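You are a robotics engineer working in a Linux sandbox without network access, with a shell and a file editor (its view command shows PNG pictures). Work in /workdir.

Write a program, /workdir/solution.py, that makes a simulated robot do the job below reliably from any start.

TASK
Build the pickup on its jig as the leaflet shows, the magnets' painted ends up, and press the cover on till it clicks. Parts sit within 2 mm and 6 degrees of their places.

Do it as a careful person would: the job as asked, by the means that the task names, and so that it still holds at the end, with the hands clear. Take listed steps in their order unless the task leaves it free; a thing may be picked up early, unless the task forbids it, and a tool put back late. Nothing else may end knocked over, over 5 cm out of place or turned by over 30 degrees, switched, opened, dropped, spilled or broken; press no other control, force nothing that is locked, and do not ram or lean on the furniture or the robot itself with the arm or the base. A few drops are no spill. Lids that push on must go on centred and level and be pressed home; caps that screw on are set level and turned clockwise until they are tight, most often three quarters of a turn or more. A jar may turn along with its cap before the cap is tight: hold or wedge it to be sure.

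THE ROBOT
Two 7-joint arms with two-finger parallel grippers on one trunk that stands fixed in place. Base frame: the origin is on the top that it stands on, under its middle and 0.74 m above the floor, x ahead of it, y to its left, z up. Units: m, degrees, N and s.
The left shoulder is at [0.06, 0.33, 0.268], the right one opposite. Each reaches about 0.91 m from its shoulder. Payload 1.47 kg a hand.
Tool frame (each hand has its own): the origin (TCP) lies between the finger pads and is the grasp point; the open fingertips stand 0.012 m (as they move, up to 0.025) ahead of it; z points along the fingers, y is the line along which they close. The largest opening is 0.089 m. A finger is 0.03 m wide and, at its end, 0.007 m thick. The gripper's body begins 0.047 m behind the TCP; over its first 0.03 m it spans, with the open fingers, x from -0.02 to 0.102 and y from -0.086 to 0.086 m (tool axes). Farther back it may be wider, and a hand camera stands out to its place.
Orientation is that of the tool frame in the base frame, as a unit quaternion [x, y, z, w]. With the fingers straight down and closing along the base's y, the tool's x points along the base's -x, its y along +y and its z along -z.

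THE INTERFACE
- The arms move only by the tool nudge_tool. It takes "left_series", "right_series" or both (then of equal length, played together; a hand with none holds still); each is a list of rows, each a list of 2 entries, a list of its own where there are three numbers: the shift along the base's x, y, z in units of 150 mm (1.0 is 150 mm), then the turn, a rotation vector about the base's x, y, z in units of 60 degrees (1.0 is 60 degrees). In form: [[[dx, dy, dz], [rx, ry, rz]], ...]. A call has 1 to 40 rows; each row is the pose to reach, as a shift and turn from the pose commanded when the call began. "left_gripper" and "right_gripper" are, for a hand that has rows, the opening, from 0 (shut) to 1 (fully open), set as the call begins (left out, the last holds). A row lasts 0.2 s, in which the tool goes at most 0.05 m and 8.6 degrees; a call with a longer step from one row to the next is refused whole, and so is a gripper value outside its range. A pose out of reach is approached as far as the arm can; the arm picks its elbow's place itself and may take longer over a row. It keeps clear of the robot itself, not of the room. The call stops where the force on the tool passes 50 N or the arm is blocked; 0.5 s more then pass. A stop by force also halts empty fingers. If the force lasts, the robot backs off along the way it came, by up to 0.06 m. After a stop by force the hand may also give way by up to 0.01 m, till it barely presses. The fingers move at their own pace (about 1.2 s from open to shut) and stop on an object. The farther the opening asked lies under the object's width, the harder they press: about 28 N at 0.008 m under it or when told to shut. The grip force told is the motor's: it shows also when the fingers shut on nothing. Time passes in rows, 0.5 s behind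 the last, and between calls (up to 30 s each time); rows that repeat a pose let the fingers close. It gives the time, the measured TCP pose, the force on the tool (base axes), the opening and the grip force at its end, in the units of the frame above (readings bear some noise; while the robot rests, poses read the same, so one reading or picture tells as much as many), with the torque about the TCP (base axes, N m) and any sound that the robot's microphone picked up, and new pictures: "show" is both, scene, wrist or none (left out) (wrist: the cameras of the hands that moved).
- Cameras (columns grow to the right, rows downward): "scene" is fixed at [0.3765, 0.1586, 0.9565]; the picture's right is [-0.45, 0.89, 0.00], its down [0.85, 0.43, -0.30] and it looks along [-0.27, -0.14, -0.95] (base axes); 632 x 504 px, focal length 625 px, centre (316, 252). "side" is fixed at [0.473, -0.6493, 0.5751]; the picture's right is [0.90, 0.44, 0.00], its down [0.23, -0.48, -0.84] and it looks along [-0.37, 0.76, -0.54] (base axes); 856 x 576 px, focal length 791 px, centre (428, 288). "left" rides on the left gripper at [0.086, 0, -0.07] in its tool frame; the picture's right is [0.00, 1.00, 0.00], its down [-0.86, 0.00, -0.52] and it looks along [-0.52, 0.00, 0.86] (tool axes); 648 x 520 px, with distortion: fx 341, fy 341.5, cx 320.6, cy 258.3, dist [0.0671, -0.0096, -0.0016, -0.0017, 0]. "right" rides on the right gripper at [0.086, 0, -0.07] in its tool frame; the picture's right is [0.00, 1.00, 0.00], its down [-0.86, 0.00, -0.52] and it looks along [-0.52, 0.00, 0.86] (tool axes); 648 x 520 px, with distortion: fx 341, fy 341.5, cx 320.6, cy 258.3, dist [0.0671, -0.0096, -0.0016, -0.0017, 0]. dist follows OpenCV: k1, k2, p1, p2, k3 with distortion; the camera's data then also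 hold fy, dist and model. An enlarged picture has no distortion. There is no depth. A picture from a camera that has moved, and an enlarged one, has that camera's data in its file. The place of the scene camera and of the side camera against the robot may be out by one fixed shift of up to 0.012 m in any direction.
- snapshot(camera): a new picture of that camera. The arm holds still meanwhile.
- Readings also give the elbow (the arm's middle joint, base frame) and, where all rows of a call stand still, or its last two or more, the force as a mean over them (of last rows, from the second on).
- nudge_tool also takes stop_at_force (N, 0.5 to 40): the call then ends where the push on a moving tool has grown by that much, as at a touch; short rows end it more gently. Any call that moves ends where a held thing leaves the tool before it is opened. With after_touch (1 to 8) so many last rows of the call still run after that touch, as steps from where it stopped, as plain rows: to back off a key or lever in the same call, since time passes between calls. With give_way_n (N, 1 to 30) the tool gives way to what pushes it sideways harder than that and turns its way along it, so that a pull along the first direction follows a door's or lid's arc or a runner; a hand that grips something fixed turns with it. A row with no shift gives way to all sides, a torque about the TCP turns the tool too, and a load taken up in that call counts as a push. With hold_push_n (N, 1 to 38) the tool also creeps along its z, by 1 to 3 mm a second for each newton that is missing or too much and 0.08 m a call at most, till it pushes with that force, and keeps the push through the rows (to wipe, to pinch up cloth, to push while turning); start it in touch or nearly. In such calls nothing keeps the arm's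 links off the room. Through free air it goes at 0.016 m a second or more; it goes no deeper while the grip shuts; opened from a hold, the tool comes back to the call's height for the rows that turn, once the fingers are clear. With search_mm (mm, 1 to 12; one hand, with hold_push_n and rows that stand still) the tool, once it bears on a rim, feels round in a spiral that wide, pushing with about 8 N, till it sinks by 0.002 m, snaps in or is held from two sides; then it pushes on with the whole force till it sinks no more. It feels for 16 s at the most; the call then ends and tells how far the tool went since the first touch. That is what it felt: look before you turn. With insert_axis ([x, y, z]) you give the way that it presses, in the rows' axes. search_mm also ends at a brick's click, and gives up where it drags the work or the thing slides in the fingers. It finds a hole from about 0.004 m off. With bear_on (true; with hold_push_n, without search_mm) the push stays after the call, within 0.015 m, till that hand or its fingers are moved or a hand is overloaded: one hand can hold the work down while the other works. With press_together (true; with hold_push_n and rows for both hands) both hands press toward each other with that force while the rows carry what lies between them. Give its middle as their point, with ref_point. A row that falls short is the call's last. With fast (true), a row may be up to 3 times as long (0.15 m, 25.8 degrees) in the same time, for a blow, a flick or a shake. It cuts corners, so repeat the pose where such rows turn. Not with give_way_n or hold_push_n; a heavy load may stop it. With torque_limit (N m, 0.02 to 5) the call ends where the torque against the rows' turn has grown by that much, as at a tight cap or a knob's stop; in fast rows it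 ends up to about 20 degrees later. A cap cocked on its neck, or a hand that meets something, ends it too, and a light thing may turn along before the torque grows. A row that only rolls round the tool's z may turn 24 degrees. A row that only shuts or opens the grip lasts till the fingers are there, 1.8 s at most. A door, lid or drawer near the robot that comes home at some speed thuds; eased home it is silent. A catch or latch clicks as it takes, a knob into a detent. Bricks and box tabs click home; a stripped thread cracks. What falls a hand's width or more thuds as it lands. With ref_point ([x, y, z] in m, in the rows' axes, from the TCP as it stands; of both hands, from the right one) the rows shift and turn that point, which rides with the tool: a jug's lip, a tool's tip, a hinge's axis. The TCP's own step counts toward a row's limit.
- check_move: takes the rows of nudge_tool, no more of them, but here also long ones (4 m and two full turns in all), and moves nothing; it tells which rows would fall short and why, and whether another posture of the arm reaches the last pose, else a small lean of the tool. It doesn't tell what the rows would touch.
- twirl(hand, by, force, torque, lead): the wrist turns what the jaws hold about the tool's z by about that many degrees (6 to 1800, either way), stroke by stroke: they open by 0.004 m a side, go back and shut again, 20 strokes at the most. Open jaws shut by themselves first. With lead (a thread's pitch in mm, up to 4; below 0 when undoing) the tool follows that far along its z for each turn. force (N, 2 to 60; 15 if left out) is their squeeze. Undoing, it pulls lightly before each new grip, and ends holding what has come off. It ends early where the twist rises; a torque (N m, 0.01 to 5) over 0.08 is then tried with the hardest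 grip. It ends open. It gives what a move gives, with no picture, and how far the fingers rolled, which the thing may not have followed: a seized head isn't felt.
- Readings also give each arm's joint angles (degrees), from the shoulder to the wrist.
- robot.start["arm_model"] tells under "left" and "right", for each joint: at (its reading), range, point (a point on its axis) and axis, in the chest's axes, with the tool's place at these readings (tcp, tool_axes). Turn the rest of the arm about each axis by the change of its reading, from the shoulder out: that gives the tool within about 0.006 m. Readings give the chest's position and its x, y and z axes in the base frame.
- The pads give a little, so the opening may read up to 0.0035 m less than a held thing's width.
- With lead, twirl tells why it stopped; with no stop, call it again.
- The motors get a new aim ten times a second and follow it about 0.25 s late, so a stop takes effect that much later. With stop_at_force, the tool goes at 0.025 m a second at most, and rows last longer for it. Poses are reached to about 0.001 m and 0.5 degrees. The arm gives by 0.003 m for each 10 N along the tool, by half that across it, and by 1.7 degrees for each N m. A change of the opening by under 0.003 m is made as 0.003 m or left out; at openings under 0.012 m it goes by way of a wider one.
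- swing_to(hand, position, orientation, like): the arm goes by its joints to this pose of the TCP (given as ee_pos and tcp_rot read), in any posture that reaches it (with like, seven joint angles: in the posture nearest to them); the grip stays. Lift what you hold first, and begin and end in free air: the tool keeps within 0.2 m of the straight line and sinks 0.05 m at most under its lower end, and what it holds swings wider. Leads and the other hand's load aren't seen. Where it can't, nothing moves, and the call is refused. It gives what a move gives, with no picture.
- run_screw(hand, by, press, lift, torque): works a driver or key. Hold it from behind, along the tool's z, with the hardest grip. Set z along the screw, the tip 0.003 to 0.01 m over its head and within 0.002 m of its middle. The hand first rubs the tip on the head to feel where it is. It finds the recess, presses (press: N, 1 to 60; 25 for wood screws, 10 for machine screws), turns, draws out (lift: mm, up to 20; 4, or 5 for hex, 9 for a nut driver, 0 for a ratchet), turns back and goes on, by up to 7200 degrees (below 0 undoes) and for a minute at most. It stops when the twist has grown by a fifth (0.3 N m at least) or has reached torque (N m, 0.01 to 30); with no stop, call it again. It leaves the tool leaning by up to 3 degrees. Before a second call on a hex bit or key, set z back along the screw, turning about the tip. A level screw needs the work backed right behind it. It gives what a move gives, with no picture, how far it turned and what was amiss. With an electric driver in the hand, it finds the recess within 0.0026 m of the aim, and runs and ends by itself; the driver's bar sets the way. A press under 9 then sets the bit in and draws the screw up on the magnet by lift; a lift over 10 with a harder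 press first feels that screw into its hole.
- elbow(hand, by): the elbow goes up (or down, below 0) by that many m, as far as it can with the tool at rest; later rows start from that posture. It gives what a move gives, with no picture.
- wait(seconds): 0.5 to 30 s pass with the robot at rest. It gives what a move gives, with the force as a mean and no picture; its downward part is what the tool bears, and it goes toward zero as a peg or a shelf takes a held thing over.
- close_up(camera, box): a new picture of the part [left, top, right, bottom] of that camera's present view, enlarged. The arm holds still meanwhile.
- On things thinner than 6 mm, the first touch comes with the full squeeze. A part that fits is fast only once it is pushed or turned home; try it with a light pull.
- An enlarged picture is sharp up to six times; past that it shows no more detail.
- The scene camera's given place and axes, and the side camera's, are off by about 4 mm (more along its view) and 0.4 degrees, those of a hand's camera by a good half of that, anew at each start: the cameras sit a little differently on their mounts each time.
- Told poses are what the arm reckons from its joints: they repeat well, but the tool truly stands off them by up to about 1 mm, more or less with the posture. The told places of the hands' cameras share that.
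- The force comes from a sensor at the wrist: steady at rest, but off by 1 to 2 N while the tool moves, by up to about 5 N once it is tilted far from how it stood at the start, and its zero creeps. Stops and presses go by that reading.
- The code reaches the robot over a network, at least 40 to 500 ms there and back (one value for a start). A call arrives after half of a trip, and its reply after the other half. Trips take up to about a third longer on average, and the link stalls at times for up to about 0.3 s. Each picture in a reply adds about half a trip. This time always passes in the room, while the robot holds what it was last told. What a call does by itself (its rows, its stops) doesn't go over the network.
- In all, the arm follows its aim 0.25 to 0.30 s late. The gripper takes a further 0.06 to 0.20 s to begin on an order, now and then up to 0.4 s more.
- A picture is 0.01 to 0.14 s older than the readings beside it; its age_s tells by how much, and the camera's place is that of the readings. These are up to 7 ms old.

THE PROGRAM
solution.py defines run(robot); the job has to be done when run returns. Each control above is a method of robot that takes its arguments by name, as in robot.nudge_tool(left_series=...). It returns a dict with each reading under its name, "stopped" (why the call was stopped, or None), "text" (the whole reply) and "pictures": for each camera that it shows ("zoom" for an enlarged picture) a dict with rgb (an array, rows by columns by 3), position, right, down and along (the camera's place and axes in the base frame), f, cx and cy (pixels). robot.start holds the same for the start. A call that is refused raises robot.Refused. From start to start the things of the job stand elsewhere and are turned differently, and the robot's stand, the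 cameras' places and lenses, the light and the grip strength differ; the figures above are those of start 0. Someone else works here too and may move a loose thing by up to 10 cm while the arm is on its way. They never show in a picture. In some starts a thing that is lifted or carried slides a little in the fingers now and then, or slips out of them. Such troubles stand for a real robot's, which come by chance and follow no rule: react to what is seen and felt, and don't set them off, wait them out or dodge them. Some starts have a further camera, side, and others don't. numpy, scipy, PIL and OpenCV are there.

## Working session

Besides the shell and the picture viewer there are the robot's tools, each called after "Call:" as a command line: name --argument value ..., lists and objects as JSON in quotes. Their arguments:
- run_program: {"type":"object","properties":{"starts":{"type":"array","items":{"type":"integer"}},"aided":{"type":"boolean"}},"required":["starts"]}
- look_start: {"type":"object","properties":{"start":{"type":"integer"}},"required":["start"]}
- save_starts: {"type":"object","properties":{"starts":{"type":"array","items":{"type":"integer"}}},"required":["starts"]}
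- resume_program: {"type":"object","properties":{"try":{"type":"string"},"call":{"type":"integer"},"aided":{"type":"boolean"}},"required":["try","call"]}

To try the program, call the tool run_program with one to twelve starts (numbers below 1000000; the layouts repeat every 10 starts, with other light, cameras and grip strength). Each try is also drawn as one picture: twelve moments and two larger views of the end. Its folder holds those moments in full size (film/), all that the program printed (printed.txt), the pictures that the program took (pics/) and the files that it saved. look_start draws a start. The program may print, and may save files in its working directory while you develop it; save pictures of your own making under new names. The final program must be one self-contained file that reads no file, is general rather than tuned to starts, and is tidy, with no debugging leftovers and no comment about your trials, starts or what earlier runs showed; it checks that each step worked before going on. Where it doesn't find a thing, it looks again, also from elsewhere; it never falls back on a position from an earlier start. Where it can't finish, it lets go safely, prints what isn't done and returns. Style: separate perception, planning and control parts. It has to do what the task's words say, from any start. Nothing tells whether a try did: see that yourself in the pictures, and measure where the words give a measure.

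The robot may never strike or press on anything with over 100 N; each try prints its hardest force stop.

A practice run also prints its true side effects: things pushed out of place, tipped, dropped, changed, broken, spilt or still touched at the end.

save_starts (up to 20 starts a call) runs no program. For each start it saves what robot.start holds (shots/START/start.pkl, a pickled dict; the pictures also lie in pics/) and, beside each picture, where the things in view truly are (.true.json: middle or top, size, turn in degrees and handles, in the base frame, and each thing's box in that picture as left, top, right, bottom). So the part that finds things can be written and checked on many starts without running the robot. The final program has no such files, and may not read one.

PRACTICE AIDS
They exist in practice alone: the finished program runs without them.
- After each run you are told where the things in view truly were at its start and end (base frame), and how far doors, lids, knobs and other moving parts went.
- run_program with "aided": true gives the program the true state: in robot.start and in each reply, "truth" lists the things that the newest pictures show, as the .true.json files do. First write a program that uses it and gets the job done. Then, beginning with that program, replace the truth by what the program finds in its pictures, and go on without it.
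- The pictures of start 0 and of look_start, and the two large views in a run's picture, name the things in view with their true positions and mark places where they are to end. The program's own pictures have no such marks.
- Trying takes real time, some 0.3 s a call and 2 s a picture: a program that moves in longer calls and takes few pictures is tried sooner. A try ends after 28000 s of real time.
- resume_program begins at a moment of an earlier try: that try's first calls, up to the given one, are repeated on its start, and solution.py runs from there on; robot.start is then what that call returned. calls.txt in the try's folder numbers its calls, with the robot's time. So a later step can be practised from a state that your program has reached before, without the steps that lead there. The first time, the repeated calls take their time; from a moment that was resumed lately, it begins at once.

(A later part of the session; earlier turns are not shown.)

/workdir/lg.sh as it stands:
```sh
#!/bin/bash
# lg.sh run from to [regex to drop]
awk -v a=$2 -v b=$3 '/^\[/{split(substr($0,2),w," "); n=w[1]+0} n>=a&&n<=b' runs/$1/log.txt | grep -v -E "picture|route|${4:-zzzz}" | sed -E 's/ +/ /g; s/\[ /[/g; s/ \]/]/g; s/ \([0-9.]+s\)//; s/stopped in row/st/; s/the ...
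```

```bash
cd /workdir && wc -l src/*.py && cat src_056/g_job.py
```

```text
   175 src/a_geometry.py
   389 src/b_models.py
   207 src/c_see.py
   202 src/c_see2.py
   187 src/c_see3.py
   140 src/d_arm.py
   436 src/e_plan.py
   174 src/f_control.py
   522 src/g_job.py
  2432 total


# ======================================================================================
# The job
# ======================================================================================

@dataclass
class Hold:
    """A part in a hand."""
    pick: Option
    grip: np.ndarray  # the part's pose in the tool frame
    failures: int = 0


class Job:
    STATIONS = [(180, y, 480) for y in (-260, 0, 260, -500, 500)] + [(-100, y, 480) for y in (-150, 150)]
    STATIONS += [(x, y, 330) for x in (100, 280) for y in (-330, -110, 110, 330)]
    ATTEMPTS = 14  # at one step
    PATIENCE = 2  # the failures after which a held part is set down

    def __init__(self, robot):
        self.hands, self.planner, self.bench = Hands(robot), Planner(robot.start), Bench()
        self.eyes = Eyes(self.hands)
        self.behind = UNSEEN_ROWS
        self.hold = None
        self.astray = False  # whether a part has got away since the table was looked over
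        self.rack_slid = False
        self.setting = None  # where a hand last went to set the present part in

    def run(self):
        try:
            for hand in HANDS:
                tool = self.hands.tool(hand)
                self.hands.move(hand, raised(tool, max(380 - tool[2, 3], 0)))
            for step in STEPS:
                self.build(step)
        except (Trouble, Impasse) as trouble:
            undone = ", ".join(step.name for step in STEPS if step not in self.bench.built)
            print(f"Stopped: {trouble}. Not done: {undone}.")
        finally:
            self.clear_away()

    def clear_away(self):
        """Sets down whatever is still held and takes both arms out of the way."""
        for tidy in [self.set_aside] + [lambda hand=hand: self.park(hand) for hand in HANDS]:
            try:
                tidy()
            except Trouble as trouble:
                print(f"While clearing away: {trouble}")

    def build(self, step):
        """Takes a step's part, sets it in and sees it home, going on from wherever a trouble leaves things."""
        clicks = self.hands.clicks
        for _ in range(self.ATTEMPTS):
            try:
                if self.hold and self.hold.failures >= self.PATIENCE:
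                    self.set_aside()
                if self.hold or not (self.setting and self.is_home(step, clicks)):
                    if not self.hold:
                        self.pick(step)
                    self.place(step)
                    if not self.is_home(step, clicks):
                        raise Trouble("it is not in its place")
            except Trouble as trouble:
                print(f"{step.name}: {trouble}")
                if self.hold and self.still_holds():
                    self.hold.failures += 1
                elif self.hold:
                    self.hold, self.astray = None, True
            else:
                self.bench.built.append(step)
                self.planner.shunned, self.setting = [], None
                return
        raise Impasse(f"gave up on the {step.name}")

    # ---------------------------------------------------------------------- getting about

    def room(self, *without):
        return self.bench.solids(*without) + self.behind + OUT_OF_BOUNDS

    def ranked(self, options, *without):
        return self.planner.ranked(options, self.hands.postures(), self.room(*without))

    def rise(self, hand):
        hover = self.planner.hovering(self.hands.aims[hand], self.hands.opening(hand))
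        if hover[2, 3] > self.hands.aims[hand][2, 3] + 3:
            self.hands.move(hand, hover)

    def swing_round(self, hand, goal):
        """Takes an arm to a posture, by another way if the robot refuses one."""
        hands = self.hands
        self.rise(hand)
        for berth in (1.0, 1.0, 1.6, 0.5, 2.4, 1.0, 1.6, 0.5):
            task = hand, hands.posture(hand), goal, hands.opening(hand), self.room(), hands.posture(other_hand(hand))
            route = self.planner.route(*task, berth) or self.planner.route(*task, berth / 2)
            if route and all(self.swing(hand, posture) for posture in route):
                return
            if not route or self.planner.refusals_near(hand, goal[None])[0] > 1:
                break
        self.planner.refused[hand].append(goal)
        raise Refusal(f"no clear way for the {hand} arm")

    def swing(self, hand, posture):
        """One leg of a route; tells whether the arm came to the posture."""
        try:
            self.hands.swing(hand, self.planner.arms[hand].tool(posture), posture)
        except Refusal:
            self.planner.refused[hand].append((self.hands.posture(hand) + posture) / 2)
            return False
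        arrived = np.abs(self.hands.posture(hand) - posture).max() < 20
        self.planner.refused[hand] += [] if arrived else [posture]
        return arrived

    def park(self, hand):
        if np.abs(self.hands.posture(hand) - PARKED).max() > 20:
            self.swing_round(hand, PARKED)

    def is_at(self, option):
        """Whether a short straight move takes the hand to an option's pose."""
        posture, way = self.hands.posture(option.hand), gap(self.hands.tool(option.hand), option.hover)
        near = np.linalg.norm(way[:2]) < 25 and np.linalg.norm(way[3:]) < 20
        return near and np.abs(posture - option.posture).max() < 25

    def go_above(self, option):
        self.park(other_hand(option.hand))
        if not self.is_at(option):
            self.swing_round(option.hand, option.posture)
        if not (self.hold and self.hold.pick.hand == option.hand):
            self.eyes.true_up(option.hand)

    def go_above_best(self, options):
        """Takes a hand over the best of some options to which there is a way; gives that option, or None."""
        for option in itertools.islice(self.ranked(options), 4):
            with contextlib.suppress(Refusal):
                self.go_above(option)
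                return option
        return None

    def hover(self, option, opening=None):
        self.go_above(option)
        self.rise(option.hand)
        self.hands.move(option.hand, option.hover, opening)

    def poise(self, options):
        """Brings the fingertips over the best of some spots to press on; gives that option and the pose to command."""
        option = self.go_above_best(options)
        if not option:
            raise Trouble("no hand can get at it")
        self.planner.shunned.append(option)
        self.hands.move(option.hand, option.close, option.jaws[0])
        return option, self.hands.line_up(option.hand, option.tool, [UP * 20, UP * 18])

    # ---------------------------------------------------------------------- looking

    def look_down_at(self, x, y, length, width, distance=480):
        centre = np.array([x, y, 0.0])
        option = self.go_above_best(viewpoints(centre, distance, (0, 180), self.eyes.mounts))
        return option and self.eyes.view(option.hand, centre + np.c_[rectangle(length, width), np.zeros(4)])

    def survey(self, *shapes):
        """Looks over the table; farther afield, and then from nearer by, as long as one of some shapes is missing."""
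        bench, views = self.bench, []
        for count, (x, y, distance) in enumerate(self.STATIONS):
            views += filter(None, [self.look_down_at(x, y, 0.77 * distance, 0.96 * distance, distance)])
            if count < 2:
                continue
            for view in views:
                bench.search(FIXTURES, view)
            if bench.all(JIG) and self.behind is UNSEEN_ROWS:
                self.look_behind_jig()
            for view in views:
                bench.search(PARTS, view)
            while views:
                bench.review(views.pop())
            if bench.knows(*shapes):
                self.astray = False
                return
        raise Impasse(f"the {next(shape.name for shape in shapes if not bench.knows(shape))} is nowhere to be seen")

    def look_behind_jig(self):
        jig = self.bench.one(JIG).pose
        view = self.look_down_at(*carried(jig, (0, 220, 0))[:2], 260, 600)
        leaflet = view and find_leaflet(view, jig)
        if leaflet and leaflet.support > 0.45:
            self.bench.swap([], [leaflet])
        self.behind = back_row(self.bench.one(JIG), self.bench.one(LEAFLET))

    # ---------------------------------------------------------------------- picking

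    def placings(self, step, hand, grasp, grip):
        """The options for setting a step's part in, as a hand holds it."""
        seat = raised(self.bench.seated(step).pose, step.caught)
        way_out = UP * (self.bench.clear_lift(step) - step.caught)
        return [Option(hand, seat @ flat(0, 0, 0, turn) @ inverse(grip), 0.0, grasp.jaws, way_out)
                for turn in step.shape.turns]

    def takings(self, *things):
        """Yields the ways of taking one of some things, the cheaper ones first."""
        return heapq.merge(*[self.ranked([Option(hand, tool, g.cost, g.jaws, thing.way_out, thing, g)
                                          for tool, g in thing.grasps() for hand in HANDS], thing)
                             for thing in things], key=lambda option: option.cost)

    def plan_pick(self, step, things):
        """The cheapest way of taking one of some things and setting it in; failing that, of taking one at all."""
        best, by_joints, worth_while = None, {}, np.inf
        for option in itertools.islice(self.takings(*things), 150):
            if option.cost > worth_while:
                break
            key, grip = (option.hand, option.grasp), option.grip
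            placings = self.placings(step, *key, grip)
            if key not in by_joints:
                by_joints[key] = next(self.ranked(placings, option.thing), None)
            cost = by_joints[key].cost + SWING_COST if by_joints[key] else DETOUR_COST
            if by_joints[key] and option.cost + by_joints[key].cost < worth_while:
                load, room = load_spheres(step.shape, grip, option.grasp.width), self.room(option.thing)
                ceiling = min(cost, worth_while - option.cost + 15)
                low = self.planner.carrying(option.close, option.posture, placings, load, room, ceiling)
                cost, worth_while = low.cost if low else cost, worth_while - 2
            if not best or option.cost + cost < best.cost:
                best = replace(option, cost=option.cost + cost)
                worth_while = min(worth_while, best.cost - 15)
        return best

    def follow_up(self, option, thing):
        """The same option for its thing as newly seen, if that still serves."""
        if thing.lies != option.thing.lies:
            return None
        tool = min((tool for tool, g in thing.grasps() if g is option.grasp),
                   key=lambda tool: np.linalg.norm(gap(tool, option.tool)[3:]))
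        again = replace(option, tool=tool, thing=thing, way_out=thing.way_out)
        return self.planner.confirmed(again, self.room(thing)) if self.is_at(again) else None

    def look_closer(self, things):
        for thing in things:
            if option := self.go_above_best(viewpoints(thing.middle, 230, range(0, 360, 30), self.eyes.mounts)):
                self.bench.review(self.eyes.view_round(option.hand, thing.middle, 100))

    def close_in(self, option):
        """Brings a hand close over a thing, looking ever more closely; gives the option anew, or None if it is off."""
        bench, eyes = self.bench, self.eyes
        self.hover(option, option.jaws[1])
        wide = eyes.view_round(option.hand, option.thing.middle, 100)
        bench.review(wide)
        thing = bench.nearest(option.thing.shape, option.thing.middle, 20)
        option = thing and self.follow_up(option, thing)
        if not option:
            return None
        self.hands.move(option.hand, option.hover)
        self.hands.move(option.hand, option.close)
        measured = bench.measure(thing, [eyes.view_round(option.hand, thing.middle, 52), wide])
        bench.swap([thing], [measured] if measured else [])
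        return measured and self.follow_up(option, measured)

    def take_obstacle(self, things):
        """Closes a hand on one of some things that are in the way; gives the option taken, or None."""
        option = next(self.takings(*things), None)
        self.planner.shunned += [option] if option else []
        if option := option and self.close_in(option):
            self.astray = True
            self.seize(option)
        return option

    def clear_beside(self, step):
        """Sets aside another part that lies right by a step's part; tells whether it did."""
        option = self.take_obstacle(self.bench.beside(step))
        if option:
            self.hold.failures = self.PATIENCE
            self.hands.move(option.hand, option.close, step=8.0)
            self.set_aside()
        return bool(option)

    def slide_rack(self, step):
        """Slides the rack, once, a little away from a step's part that lies right by it; tells whether it did."""
        rack, shift = self.bench.room_for(step, TRUNK + ARM_FEET)
        option = rack and not self.rack_slid and self.take_obstacle([rack])
        if not option:
            return False
        self.rack_slid = True
        try:
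            self.hands.feel_towards(option.hand, shifted(self.hands.aims[option.hand], shift), 6)
        finally:
            self.bench.swap([], [replace(option.thing, pose=self.hands.tool(option.hand) @ self.hold.grip)])
            self.let_go(option)
        return True

    def plan_pushes(self, thing):
        """Yields options for pushing a thing, which cost the more the harder it will be to take it afterwards."""
        room = self.room()
        for shift in free_shifts(thing, room):
            pushes = list(self.planner.pushes(thing, shift, self.bench.all(JIG), room))
            costs = (taking.cost + 150 * strokes for strokes in (1, 2, 3) if pushes
                     for taking in self.takings(replace(thing, pose=shifted(thing.pose, 0.8 * strokes * shift))))
            cost = next(costs, DETOUR_COST)
            yield from (replace(push, cost=push.cost + cost) for push in pushes)

    def push_out(self, thing):
        """Pushes a thing with the shut fingertips to where it is easier to take."""
        self.bench.swap([thing], [])
        option, aim = self.poise(list(self.plan_pushes(thing)))
        self.hands.feel_towards(option.hand, raised(aim, -5), 3)
        self.hands.sweep(option.hand, option.stroke, 4)
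        self.hands.move(option.hand, shifted(self.hands.aims[option.hand], 30 * UP - 0.1 * option.stroke), step=10.0)

    def approach(self, step):
        """Chooses how to take a step's part and brings the hand close over it."""
        bench, shape = self.bench, step.shape
        for _ in range(3):
            if self.astray or not bench.knows(JIG, shape):
                self.survey(JIG, shape)
            option = self.plan_pick(step, bench.candidates(step))
            if not option or option.cost > AWKWARD_COST:
                self.look_closer(bench.candidates(step))
                option = self.plan_pick(step, bench.candidates(step)) or self.plan_pick(step, bench.all(shape))
            if (not option or option.cost > AWKWARD_COST) and (self.clear_beside(step) or self.slide_rack(step)):
                continue
            if not option:
                self.astray = True
                for thing in bench.candidates(step)[:1]:
                    self.push_out(thing)
                raise Trouble("there was no way of taking it where it lay")
            self.planner.shunned.append(option)
            if option := self.close_in(option):
                return option
            self.planner.shunned.pop()
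        raise Trouble("it could not be made out well enough to take it")

    def pick(self, step):
        option = self.approach(step)
        self.seize(option)
        self.hands.move(option.hand, option.close, step=8.0)

    def seize(self, option):
        """Brings the open fingers down round a thing and closes them."""
        hands, hand = self.hands, option.hand
        aim = hands.line_up(hand, option.tool, [0.85 * option.way_out])
        hands.feel_towards(hand, raised(aim, -option.grasp.sink), 4)
        if gap(option.tool, hands.tool(hand))[:3] @ unit(option.way_out) > 2:
            raise Trouble("the fingers met something on their way down")
        self.hold = Hold(option, option.grip)
        hands.set_opening(hand, 0)
        if not self.still_holds():
            width = hands.opening(hand)
            self.let_go(option)
            raise Trouble(f"the fingers closed to {width:.1f} mm")
        self.hold.grip[[0, 2], 3] += carried(inverse(hands.tool(hand)), option.tool[:3, 3])[[0, 2]]
        self.bench.swap([option.thing], [])

    def still_holds(self):
        width = self.hold.pick.grasp.width
        return abs(self.hands.opening(self.hold.pick.hand) - width) < np.clip(0.1 * width, 1.2, 3)

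    def let_go(self, option):
        """Opens the fingers and draws them out."""
        self.hold, hand, opening = None, option.hand, option.jaws[1]
        self.hands.set_opening(hand, opening)
        tool = self.hands.aims[hand]
        self.hands.move(hand, shifted(tool, self.planner.slanted(tool, 24 * unit(option.way_out), opening)), step=10.0)

    def carry(self, options):
        """Takes the held part over the best of some places, straight and low if the arm can; gives that option."""
        hands, pick = self.hands, self.hold.pick
        load = load_spheres(pick.thing.shape, self.hold.grip, pick.grasp.width)
        untried = options
        for _ in range(5):
            low = self.planner.carrying(hands.aims[pick.hand], hands.posture(pick.hand), untried, load, self.room())
            if not low:
                break
            if hands.can_follow(pick.hand, low.way + [raised(low.tool, -4)]):
                hands.glide(pick.hand, low.way)
                hover = self.planner.hovering(low.close, low.jaws[1])
                return replace(low, hover=hover, posture=hands.posture(pick.hand))
            untried = [option for option in untried if option.tool is not low.tool]
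        if option := self.go_above_best(untried or options):
            self.hover(option)
        return option

    def set_aside(self):
        """Sets a held part down, if it can where it is easier to take."""
        if not self.hold:
            return
        pick, grip = self.hold.pick, self.hold.grip
        option = self.carry(list(self.planner.resting_places(pick, grip, self.room())))
        if not option:
            self.hover(option := pick)
        self.hands.feel_towards(pick.hand, raised(self.hands.line_up(pick.hand, option.tool, [option.way_out]), -5), 4)
        self.bench.swap([], [option.thing])
        self.setting = None
        self.let_go(option)

    # ---------------------------------------------------------------------- placing

    def view_assembly(self, hand, step, surely=True):
        """Looks at the assembly; gives the view and the jig's pose in it."""
        bench = self.bench
        part = Thing(step.shape, self.hands.tool(hand) @ self.hold.grip) if self.hold else bench.seated(step)
        base = bench.seated(STEPS[1]) if step.shape in MAGNETS and surely else bench.one(JIG)
        view = self.eyes.view(hand, np.vstack([base.corners, part.corners]))
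        pose = bench.sight_assembly(view, self.hold and part, surely)
        if pose is None:
            raise Trouble("the jig is not where it was")
        return view, pose

    def seating(self, step, seat):
        """The tool pose that puts the held part on a seat with the least turn."""
        tool = self.hands.tool(self.hold.pick.hand)
        return min((seat @ flat(0, 0, 0, turn) @ inverse(self.hold.grip) for turn in step.shape.turns),
                   key=lambda pose: np.linalg.norm(gap(tool, pose)[3:]))

    def sight_held(self, step):
        """Measures the assembly and the held part in one picture; gives the tool pose that seats the part."""
        hand = self.hold.pick.hand
        (view, jig_pose), tool = self.view_assembly(hand, step), self.hands.tool(hand)
        held = find_held(step.shape, tool, self.hold.grip, view)
        if held.support < 0.4 or not self.still_holds():
            raise Trouble("it can't be made out between the fingers")
        self.hold.grip = inverse(tool) @ held.pose
        seat = jig_pose @ step.seat
        if step.shape in MAGNETS:
            seat = slid(seat, carried(seat, UP * step.mouth), view.eye, step.seat[2, 3] + step.mouth)
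        return self.seating(step, seat)

    def aim(self, step):
        """Holds the part just over the assembly till the pictures agree on where it has to go."""
        goal = self.seating(step, self.bench.seated(step).pose)
        for _ in range(3):
            self.hands.move(self.hold.pick.hand, raised(goal, self.bench.clear_lift(step)))
            goal, before = self.sight_held(step), goal
            way = gap(before, goal)
            if np.linalg.norm(way[:3]) < 2.5 and np.linalg.norm(way[3:]) < 2:
                break
        return goal

    def place(self, step):
        hand = self.hold.pick.hand
        if not self.bench.knows(JIG):
            self.survey(JIG)
        option = self.carry(self.placings(step, hand, self.hold.pick.grasp, self.hold.grip))
        if not option:
            self.set_aside()
            raise Trouble("it had to be set down for another grasp")
        self.planner.shunned.append(option)
        self.setting = option
        self.view_assembly(hand, step, surely=False)
        for search in (False, True, True):
            lift = self.insert(step, self.aim(step), search)
            if not self.still_holds():
                raise Trouble("it left the fingers")
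            if lift < step.caught + 1:
                self.planner.shunned.pop()
                return self.let_go(option)
            self.hands.move(hand, raised(self.hands.aims[hand], 6))
        raise Trouble(f"it stays {lift:.1f} mm above its seat")

    def insert(self, step, goal, search):
        """Lowers the held part on to its pins or into its hole by touch; gives the lift at which it stays."""
        hands, hand = self.hands, self.hold.pick.hand
        aim = hands.line_up(hand, goal, [UP * (step.mouth + 6), UP * (step.mouth + 4)], self.hold.grip)
        hands.feel_towards(hand, raised(aim, step.aim), 8 if step.shape is COVER else 4)
        lift = gap(goal, hands.tool(hand))[2]
        if lift < step.caught + 1:
            return lift
        if search or lift < step.mouth - 2:
            hands.feel_for_hole(hand, 6, 3)
            if step.shape in MAGNETS:
                return gap(goal, hands.tool(hand))[2]
            way = gap(self.sight_held(step), hands.tool(hand))
            return way[2] if np.linalg.norm(way[:2]) < 4 and np.linalg.norm(way[3:]) < 4 else step.mouth
        if step.shape in MAGNETS:
            # It stands on the bobbin's top, which tells how far it sticks out of the fingers.
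            tool = hands.tool(hand)
            pose, eye = tool @ self.hold.grip, (tool @ self.eyes.mounts[hand])[:3, 3]
            self.hold.grip = inverse(tool) @ slid(pose, pose[:3, 3], eye, pose[2, 3] + step.mouth - lift)
        return lift

    def views_of_seat(self, step):
        """Yields slanting views of a step's seat: from where the hand let go, from higher up, and from other sides."""
        if self.is_at(self.setting):
            yield self.view_assembly(self.setting.hand, step)
            self.hover(self.setting, 40)
            yield self.view_assembly(self.setting.hand, step, surely=False)
        for yaws in (range(0, 180, 30), range(180, 360, 30)):
            middle = self.bench.seated(step).middle
            if option := self.go_above_best(viewpoints(middle, 200, yaws, self.eyes.mounts, 30)):
                self.hover(option, 40)
                yield self.view_assembly(option.hand, step, surely=False)

    def seen_lift(self, step):
        """How far a part is seen to stand above its seat; infinite if it is not seen there."""
        lifts = (self.bench.lift_of(step, *sighting) for sighting in self.views_of_seat(step))
        return next((lift for lift in lifts if lift is not None and -2.5 < lift < step.caught + 2), np.inf)

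    def is_home(self, step, clicks):
        """Whether a part that was let go sits in its place, after a press on it where that is needed."""
        if not self.bench.knows(JIG):
            self.survey(JIG)
        lift = self.seen_lift(step)
        if step.shape is COVER and np.isfinite(lift):
            lift = self.press(step, (26, 32, 38), lambda: self.hands.clicks > clicks)
        elif 2.5 < lift < np.inf:
            felt = self.press(step, (6,))
            lift = felt if np.isfinite(self.seen_lift(step)) else np.inf
        self.astray |= abs(lift) > 2.5
        return abs(lift) <= 2.5

    def press(self, step, forces, done=lambda: False):
        """Presses a part down with the fingertips, ever harder till it is done; gives the lift at which it stays."""
        hands, seat = self.hands, raised(self.bench.seated(step).pose, 1)
        option, aim = self.poise([Option(hand, seat @ touch.tool, touch.cost, (touch.width, touch.width), UP * 22)
                                  for touch in touches(step.shape) for hand in HANDS])
        hand = option.hand
        for force in forces:
            hands.feel_towards(hand, raised(aim, -8 - force / 2), force)
            lift = gap(option.tool, hands.tool(hand))[2] + 1
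            hands.move(hand, raised(aim, lift + 4), step=10.0)
            if done():
                break
        hands.move(hand, raised(aim, 24), step=10.0)
        return lift


def run(robot):
    Job(robot).run()
```

```bash
cd /workdir && ./lg.sh 061_start64092 71 300 "review|follow_up|measure|clear_beside|slide_rack|look_closer|^ <" | cut -c1-150 | grep -E "explore|REFUSED|!!!!|carry|plan_pick|set_aside|glide|swing" | head -150
```

```text
[71 564] REFUSED swing_to it found no way there; nothing moved
[71 564] explore 5
[72 566] swing l [247.5 161.9 270.8] w 6.1 F [1.5 -0.2 -1.8] [76 23 -35 105 -1 133 159] dq 1 
[73 566] REFUSED swing_to it found no way there; nothing moved
[73 566] explore 3
[74 566] REFUSED swing_to it found no way there; nothing moved
[74 566] explore 9
[75 569] swing l [187.4 75.3 327.] w 6.1 F [0.7 0.3 -1.3] [90 13 -10 101 -22 133 158] dq 1 
[76 570] swing l [200.9 17.7 208.9] w 6.1 F [-0.4 0. -1.7] [89 48 -7 85 -27 138 147] dq 2 
[77 571] swing l [180.9 6.9 154.] w 6.1 F [-0.1 0.7 -1.6] [101 48 -16 90 -23 124 154] dq 0 
[78 571] REFUSED swing_to it found no way there; nothing moved
[78 571] explore 3
[79 572] swing l [209.7 8.3 115.9] w 6.1 F [0. 0.3 -0.9] [96 50 -14 90 -23 118 156] dq 0 
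[80 572] REFUSED swing_to it found no way there; nothing moved
[80 572] explore None
[80 572] explore None
[80 572] carry None
[82 588] glide None 15 drift [-1 0 1 0 0 0 0]
[82 588] carry <opt left c14 [290.1 -64.4 26.] lean0 yaw65 g0 [68 14 -9 132 4 34 122]>
[86 595] set_aside None
[86 595] !!!! blue magnet in hole 6: it had to be set down for another grasp
[86 595] plan_pick <opt left c255 [290.1 -64.5 25.2] lean0 yaw65 g0 [57 6 3 129 0 45 125]>
[88 610] swing l [228.5 -111.1 141.9] w 12.8 F [-0.9 0.2 0.] [92 10 -17 120 -15 55 114] dq 2 
[89 610] plan_pick <opt left c256 [290. -64.3 25.2] lean0 yaw65 g0 [56 6 3 129 -1 45 125]>
[90 631] swing l [290.8 -63.7 120.8] w 12.8 F [-0.8 0.1 0.] [56 6 4 129 0 45 125] dq 1 
[100 645] explore 5
[101 647] swing l [287.3 -71.8 313.] w 6.1 F [-0.4 -0.4 -0.3] [58 -6 -3 111 12 73 106] dq 3 
[102 647] REFUSED swing_to it found no way there; nothing moved
[102 647] explore 4
[103 649] swing l [288.1 192.7 326.9] w 6.1 F [0.6 -0.3 -1.] [46 -10 0 114 -16 116 147] dq 1 
[104 649] REFUSED swing_to it found no way there; nothing moved
[104 649] explore 10
[105 651] swing l [215.2 -23.6 216.6] w 6.1 F [1. -0.1 -1.4] [63 45 5 68 0 136 136] dq 1 
[106 652] swing l [203.1 -11.2 181.] w 6.1 F [-0.1 0.6 -1.3] [85 38 1 91 -28 121 156] dq 0 
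[107 652] REFUSED swing_to it found no way there; nothing moved
[107 652] explore 3
[108 654] swing l [225. -58.3 235.6] w 6.1 F [-1.1 0.3 -1.2] [104 35 -6 106 -61 118 132] dq 1 
[109 654] REFUSED swing_to it found no way there; nothing moved
[109 654] explore 7
[110 656] swing l [201.2 194. 272.] w 6.1 F [0.1 -0.1 -1.8] [90 14 -5 134 -33 130 151] dq 2 
[111 656] REFUSED swing_to it found no way there; nothing moved
[111 656] explore 10
[112 658] swing l [191.6 183. 325.7] w 6.1 F [0.7 -0.3 -2.6] [97 25 -20 128 -32 146 155] dq 1 
[113 660] swing l [295.3 14.5 370.6] w 6.1 F [-0.5 0. -1.6] [108 30 -33 94 -51 128 164] dq 1 
[114 663] swing l [207.9 34.4 168.] w 6.1 F [0. 0. -1.8] [94 51 -8 95 -34 131 160] dq 1 
[115 664] swing l [169.1 35.3 160.5] w 6.1 F [-0.2 -0.2 -1.6] [95 48 -4 96 -30 131 156] dq 0 
[116 664] REFUSED swing_to it found no way there; nothing moved
[116 664] explore None
[116 664] explore None
[116 664] explore 7
[117 674] swing l [269. 134. 299.8] w 6.1 F [0.2 -0.2 -1.8] [13 16 60 109 -32 131 161] dq 1 
[118 674] REFUSED swing_to it found no way there; nothing moved
[118 674] explore 8
[119 674] REFUSED swing_to it found no way there; nothing moved
[119 674] explore 8
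[120 676] swing l [252. 220.1 270.2] w 6.1 F [1.7 -0.5 -1.9] [-5 22 47 112 -9 134 160] dq 5 
[121 676] REFUSED swing_to it found no way there; nothing moved
[121 676] explore 6
[122 678] swing l [260.6 205. 336.4] w 6.1 F [1.5 -1. -1.6] [-36 2 48 111 20 131 153] dq 4 
[123 678] REFUSED swing_to it found no way there; nothing moved
[123 678] explore 7
[124 679] swing l [151.5 93.3 454.6] w 6.1 F [0.4 -0.2 -0.9] [-3 -21 60 89 0 135 146] dq 1 
[125 681] swing l [227.5 76.2 244.3] w 6.1 F [0.4 -0.1 -1.3] [-53 -38 112 105 -4 116 164] dq 4 
[126 681] REFUSED swing_to it found no way there; nothing moved
[126 681] explore 9
[127 681] REFUSED swing_to it found no way there; nothing moved
[127 681] explore 7
[128 681] REFUSED swing_to it found no way there; nothing moved
[128 681] explore 5
[129 684] swing l [370.1 80.1 345.2] w 6.1 F [0. -0.1 -0.9] [-73 -21 125 94 -29 111 165] dq 1 
[130 685] swing l [215.8 83.1 264.8] w 6.1 F [0.9 0. -1.8] [-76 -30 142 100 -13 129 151] dq 9 
[131 685] REFUSED swing_to it found no way there; nothing moved
[131 685] carry None
[133 692] glide None 19 drift [2 0 -3 0 1 0 -1]
[133 692] carry <opt left c23 [306.9 -64.6 25.9] lean0 yaw110 g0 [-76 -10 134 126 10 48 161]>
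[137 702] set_aside None
[137 702] !!!! blue magnet in hole 6: it had to be set down for another grasp
[137 702] plan_pick <opt left c295 [306.9 -64.5 25.2] lean0 yaw110 g0 [-79 -10 136 127 10 46 161]>
[139 719] swing l [281.2 -135.6 141.5] w 12.8 F [-0.7 0.2 -0.1] [-77 -26 141 103 4 66 124] dq 5 
[140 719] plan_pick <opt left c295 [306.6 -65.3 25.2] lean0 yaw108 g0 [-68 -13 125 126 15 47 156]>
[141 736] swing l [307. -64.6 120.4] w 12.8 F [-0.4 -0.1 -0.4] [-67 -14 124 126 16 47 155] dq 2 
[151 750] explore None
[151 750] explore None
[151 750] explore 3
[152 763] swing l [267.4 45.5 195.5] w 6.1 F [-0.3 -0.3 -0.8] [-88 -12 158 115 -23 95 125] dq 9 
[153 763] REFUSED swing_to it found no way there; nothing moved
[153 763] explore 8
[154 764] swing l [239.5 46.3 119.7] w 6.1 F [0.3 0.3 -1.6] [-82 -47 161 100 -26 112 122] dq 2 
[155 764] REFUSED swing_to it found no way there; nothing moved
[155 764] explore 12
[156 764] REFUSED swing_to it found no way there; nothing moved
[156 764] explore 14
[157 768] swing l [308.3 -108.8 247.6] w 6.1 F [0. 0.2 -0.7] [-74 -47 125 70 1 106 131] dq 3 
[158 770] swing l [441.8 -38.6 235.2] w 6.1 F [-0.6 -0.2 -1.7] [-80 -62 136 84 -51 102 147] dq 5 
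[159 770] REFUSED swing_to it found no way there; nothing moved
[159 770] explore 7
[160 772] swing l [269.2 155.8 256.6] w 6.1 F [0.7 -0.6 -1.9] [-68 -54 131 116 -32 125 158] dq 6 
[161 774] swing l [191.1 20.1 141.] w 6.1 F [-0.1 -0.1 -1.8] [-74 -56 158 90 -25 126 148] dq 9 
[162 774] REFUSED swing_to it found no way there; nothing moved
[162 774] explore None
[162 774] explore None
[162 774] carry None
[164 794] glide None 18 drift [14 -2 -14 0 7 1 -5]
[164 794] carry <opt left c39 [305.5 -40.3 26.3] lean0 yaw65 g0 [-89 -15 146 134 15 35 110]>
[168 801] set_aside None
[168 801] !!!! blue magnet in hole 6: it had to be set down for another grasp
[168 801] plan_pick <opt right c302 [305.5 -40.3 25.2] lean0 yaw65 g0 [63 -8 -14 145 -3 43 -13]>
[170 819] swing l [243.6 -87.3 143.1] w 12.8 F [-0.8 0.1 -0.5] [-54 -10 125 125 -9 52 107] dq 3 
[171 819] plan_pick <opt right c302 [305.7 -40.2 25.2] lean0 yaw64 g0 [64 -8 -15 145 -3 43 -12]>
[171 819] explore 3
[172 833] swing l [272.6 39.3 249.5] w 12.8 F [0.1 0.1 -0.3] [-8 -12 69 118 -9 87 72] dq 0 
[173 835] swing l [230.9 170.4 363.] w 12.8 F [0.4 -0.4 -1.3] [39 -14 12 111 -8 122 38] dq 1 
[174 838] swing l [163.3 61.1 594.8] w 12.8 F [-0.5 -0.1 -0.1] [62 -22 8 76 -3 116 18] dq 3 
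[175 839] swing l [60.6 196.6 840.8] w 12.8 F [-0.7 -0.2 -1.] [88 -30 -1 41 3 110 -1] dq 3 
[176 840] swing r [173.4 30.1 687.1] w 40.0 F [-0.2 -0.1 -0.3] [80 -23 -6 76 1 87 -5] dq 1 
[177 842] swing r [292.3 87.7 405.4] w 40.0 F [-0.3 -0.3 -0.3] [71 -15 -10 110 0 65 -9] dq 0 
[178 844] swing r [305.7 -40.3 120.1] w 40.0 F [-0.4 -0.3 -0.5] [63 -8 -13 145 -2 43 -13] dq 2 
[187 856] carry None
[189 860] glide None 4 drift [0 0 0 0 0 0 0]
[189 860] carry <opt right c7 [335.4 -40.2 25.7] lean0 yaw64 g0 [59 6 -12 143 3 30 -20]>
[193 868] set_aside None
[193 868] !!!! blue magnet in hole 6: it had to be set down for another grasp
[193 868] plan_pick <opt right c290 [335.3 -40.4 25.2] lean0 yaw64 g0 [26 -4 20 141 2 43 -19]>
[195 886] swing r [325.7 -118.1 140.7] w 12.8 F [-0.3 0. -0.6] [47 -25 -16 159 12 37 -67] dq 1 
[196 886] plan_pick <opt right c304 [334.5 -39.6 25.2] lean0 yaw63 g0 [29 -4 17 141 2 43 -18]>
[197 901] swing r [334.1 -39.4 120.8] w 12.8 F [-0.4 -0.1 -0.4] [29 -4 17 140 2 44 -18] dq 0 
[206 912] carry None
[208 918] glide None 4 drift [0 0 0 0 0 0 0]
[208 918] carry <opt right c7 [364.3 -39.7 25.8] lean0 yaw64 g0 [28 10 16 139 -5 32 -17]>
[212 925] set_aside None
[212 925] !!!! blue magnet in hole 6: it had to be set down for another grasp
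[212 925] plan_pick <opt right c293 [364.1 -40.2 25.2] lean0 yaw64 g0 [-17 -1 61 137 1 44 -21]>
[214 944] swing r [293.7 -53.6 140.9] w 12.8 F [-0.3 -0.1 -0.5] [28 -22 28 155 -5 35 59] dq 1 
[215 944] plan_pick <opt right c305 [363.3 -39.1 25.2] lean0 yaw63 g0 [-12 -1 56 136 1 44 -19]>
[216 959] swing r [363.4 -38.9 120.5] w 12.8 F [-0.3 -0.5 -0.5] [-7 0 51 136 0 44 -19] dq 5 
[226 973] explore 12
[227 976] swing r [240.7 174.5 321.3] w 6.1 F [-0.3 0.1 -0.7] [22 8 45 97 11 71 -12] dq 0 
[228 978] swing r [15.5 204.2 521.8] w 6.1 F [0. 0. -0.6] [54 16 36 59 23 98 -6] dq 0 
[229 981] swing r [151.5 140.8 189.1] w 6.1 F [-0.5 0.2 -0.3] [76 50 -10 55 20 124 67] dq 1 
[230 984] swing r [173. 27.4 125.1] w 6.1 F [-0.3 -0.1 -0.3] [100 83 -57 52 17 151 138] dq 1 
[231 985] carry <opt right c163 [172.7 27.5 66.9] lean90 yaw-24 g0 [100 84 -58 52 18 151 137]>
[240 995] set_aside None
[241 996] explore 5
[242 999] swing r [214. -77.8 442.3] w 12.8 F [-0.5 0.3 -0.5] [81 13 -39 76 17 148 61] dq 1 
[243 1000] swing r [165.9 -46.6 604.8] w 12.8 F [-0.2 -0.1 -0.6] [81 -8 -17 58 9 129 30] dq 4 
[244 1002] swing r [60.1 -196. 841.3] w 12.8 F [-0.1 0.1 -0.6] [86 -30 -1 40 4 110 -2] dq 4 
[244 1002] !!!! real 1184 cpu 342 sim 1002.0
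```

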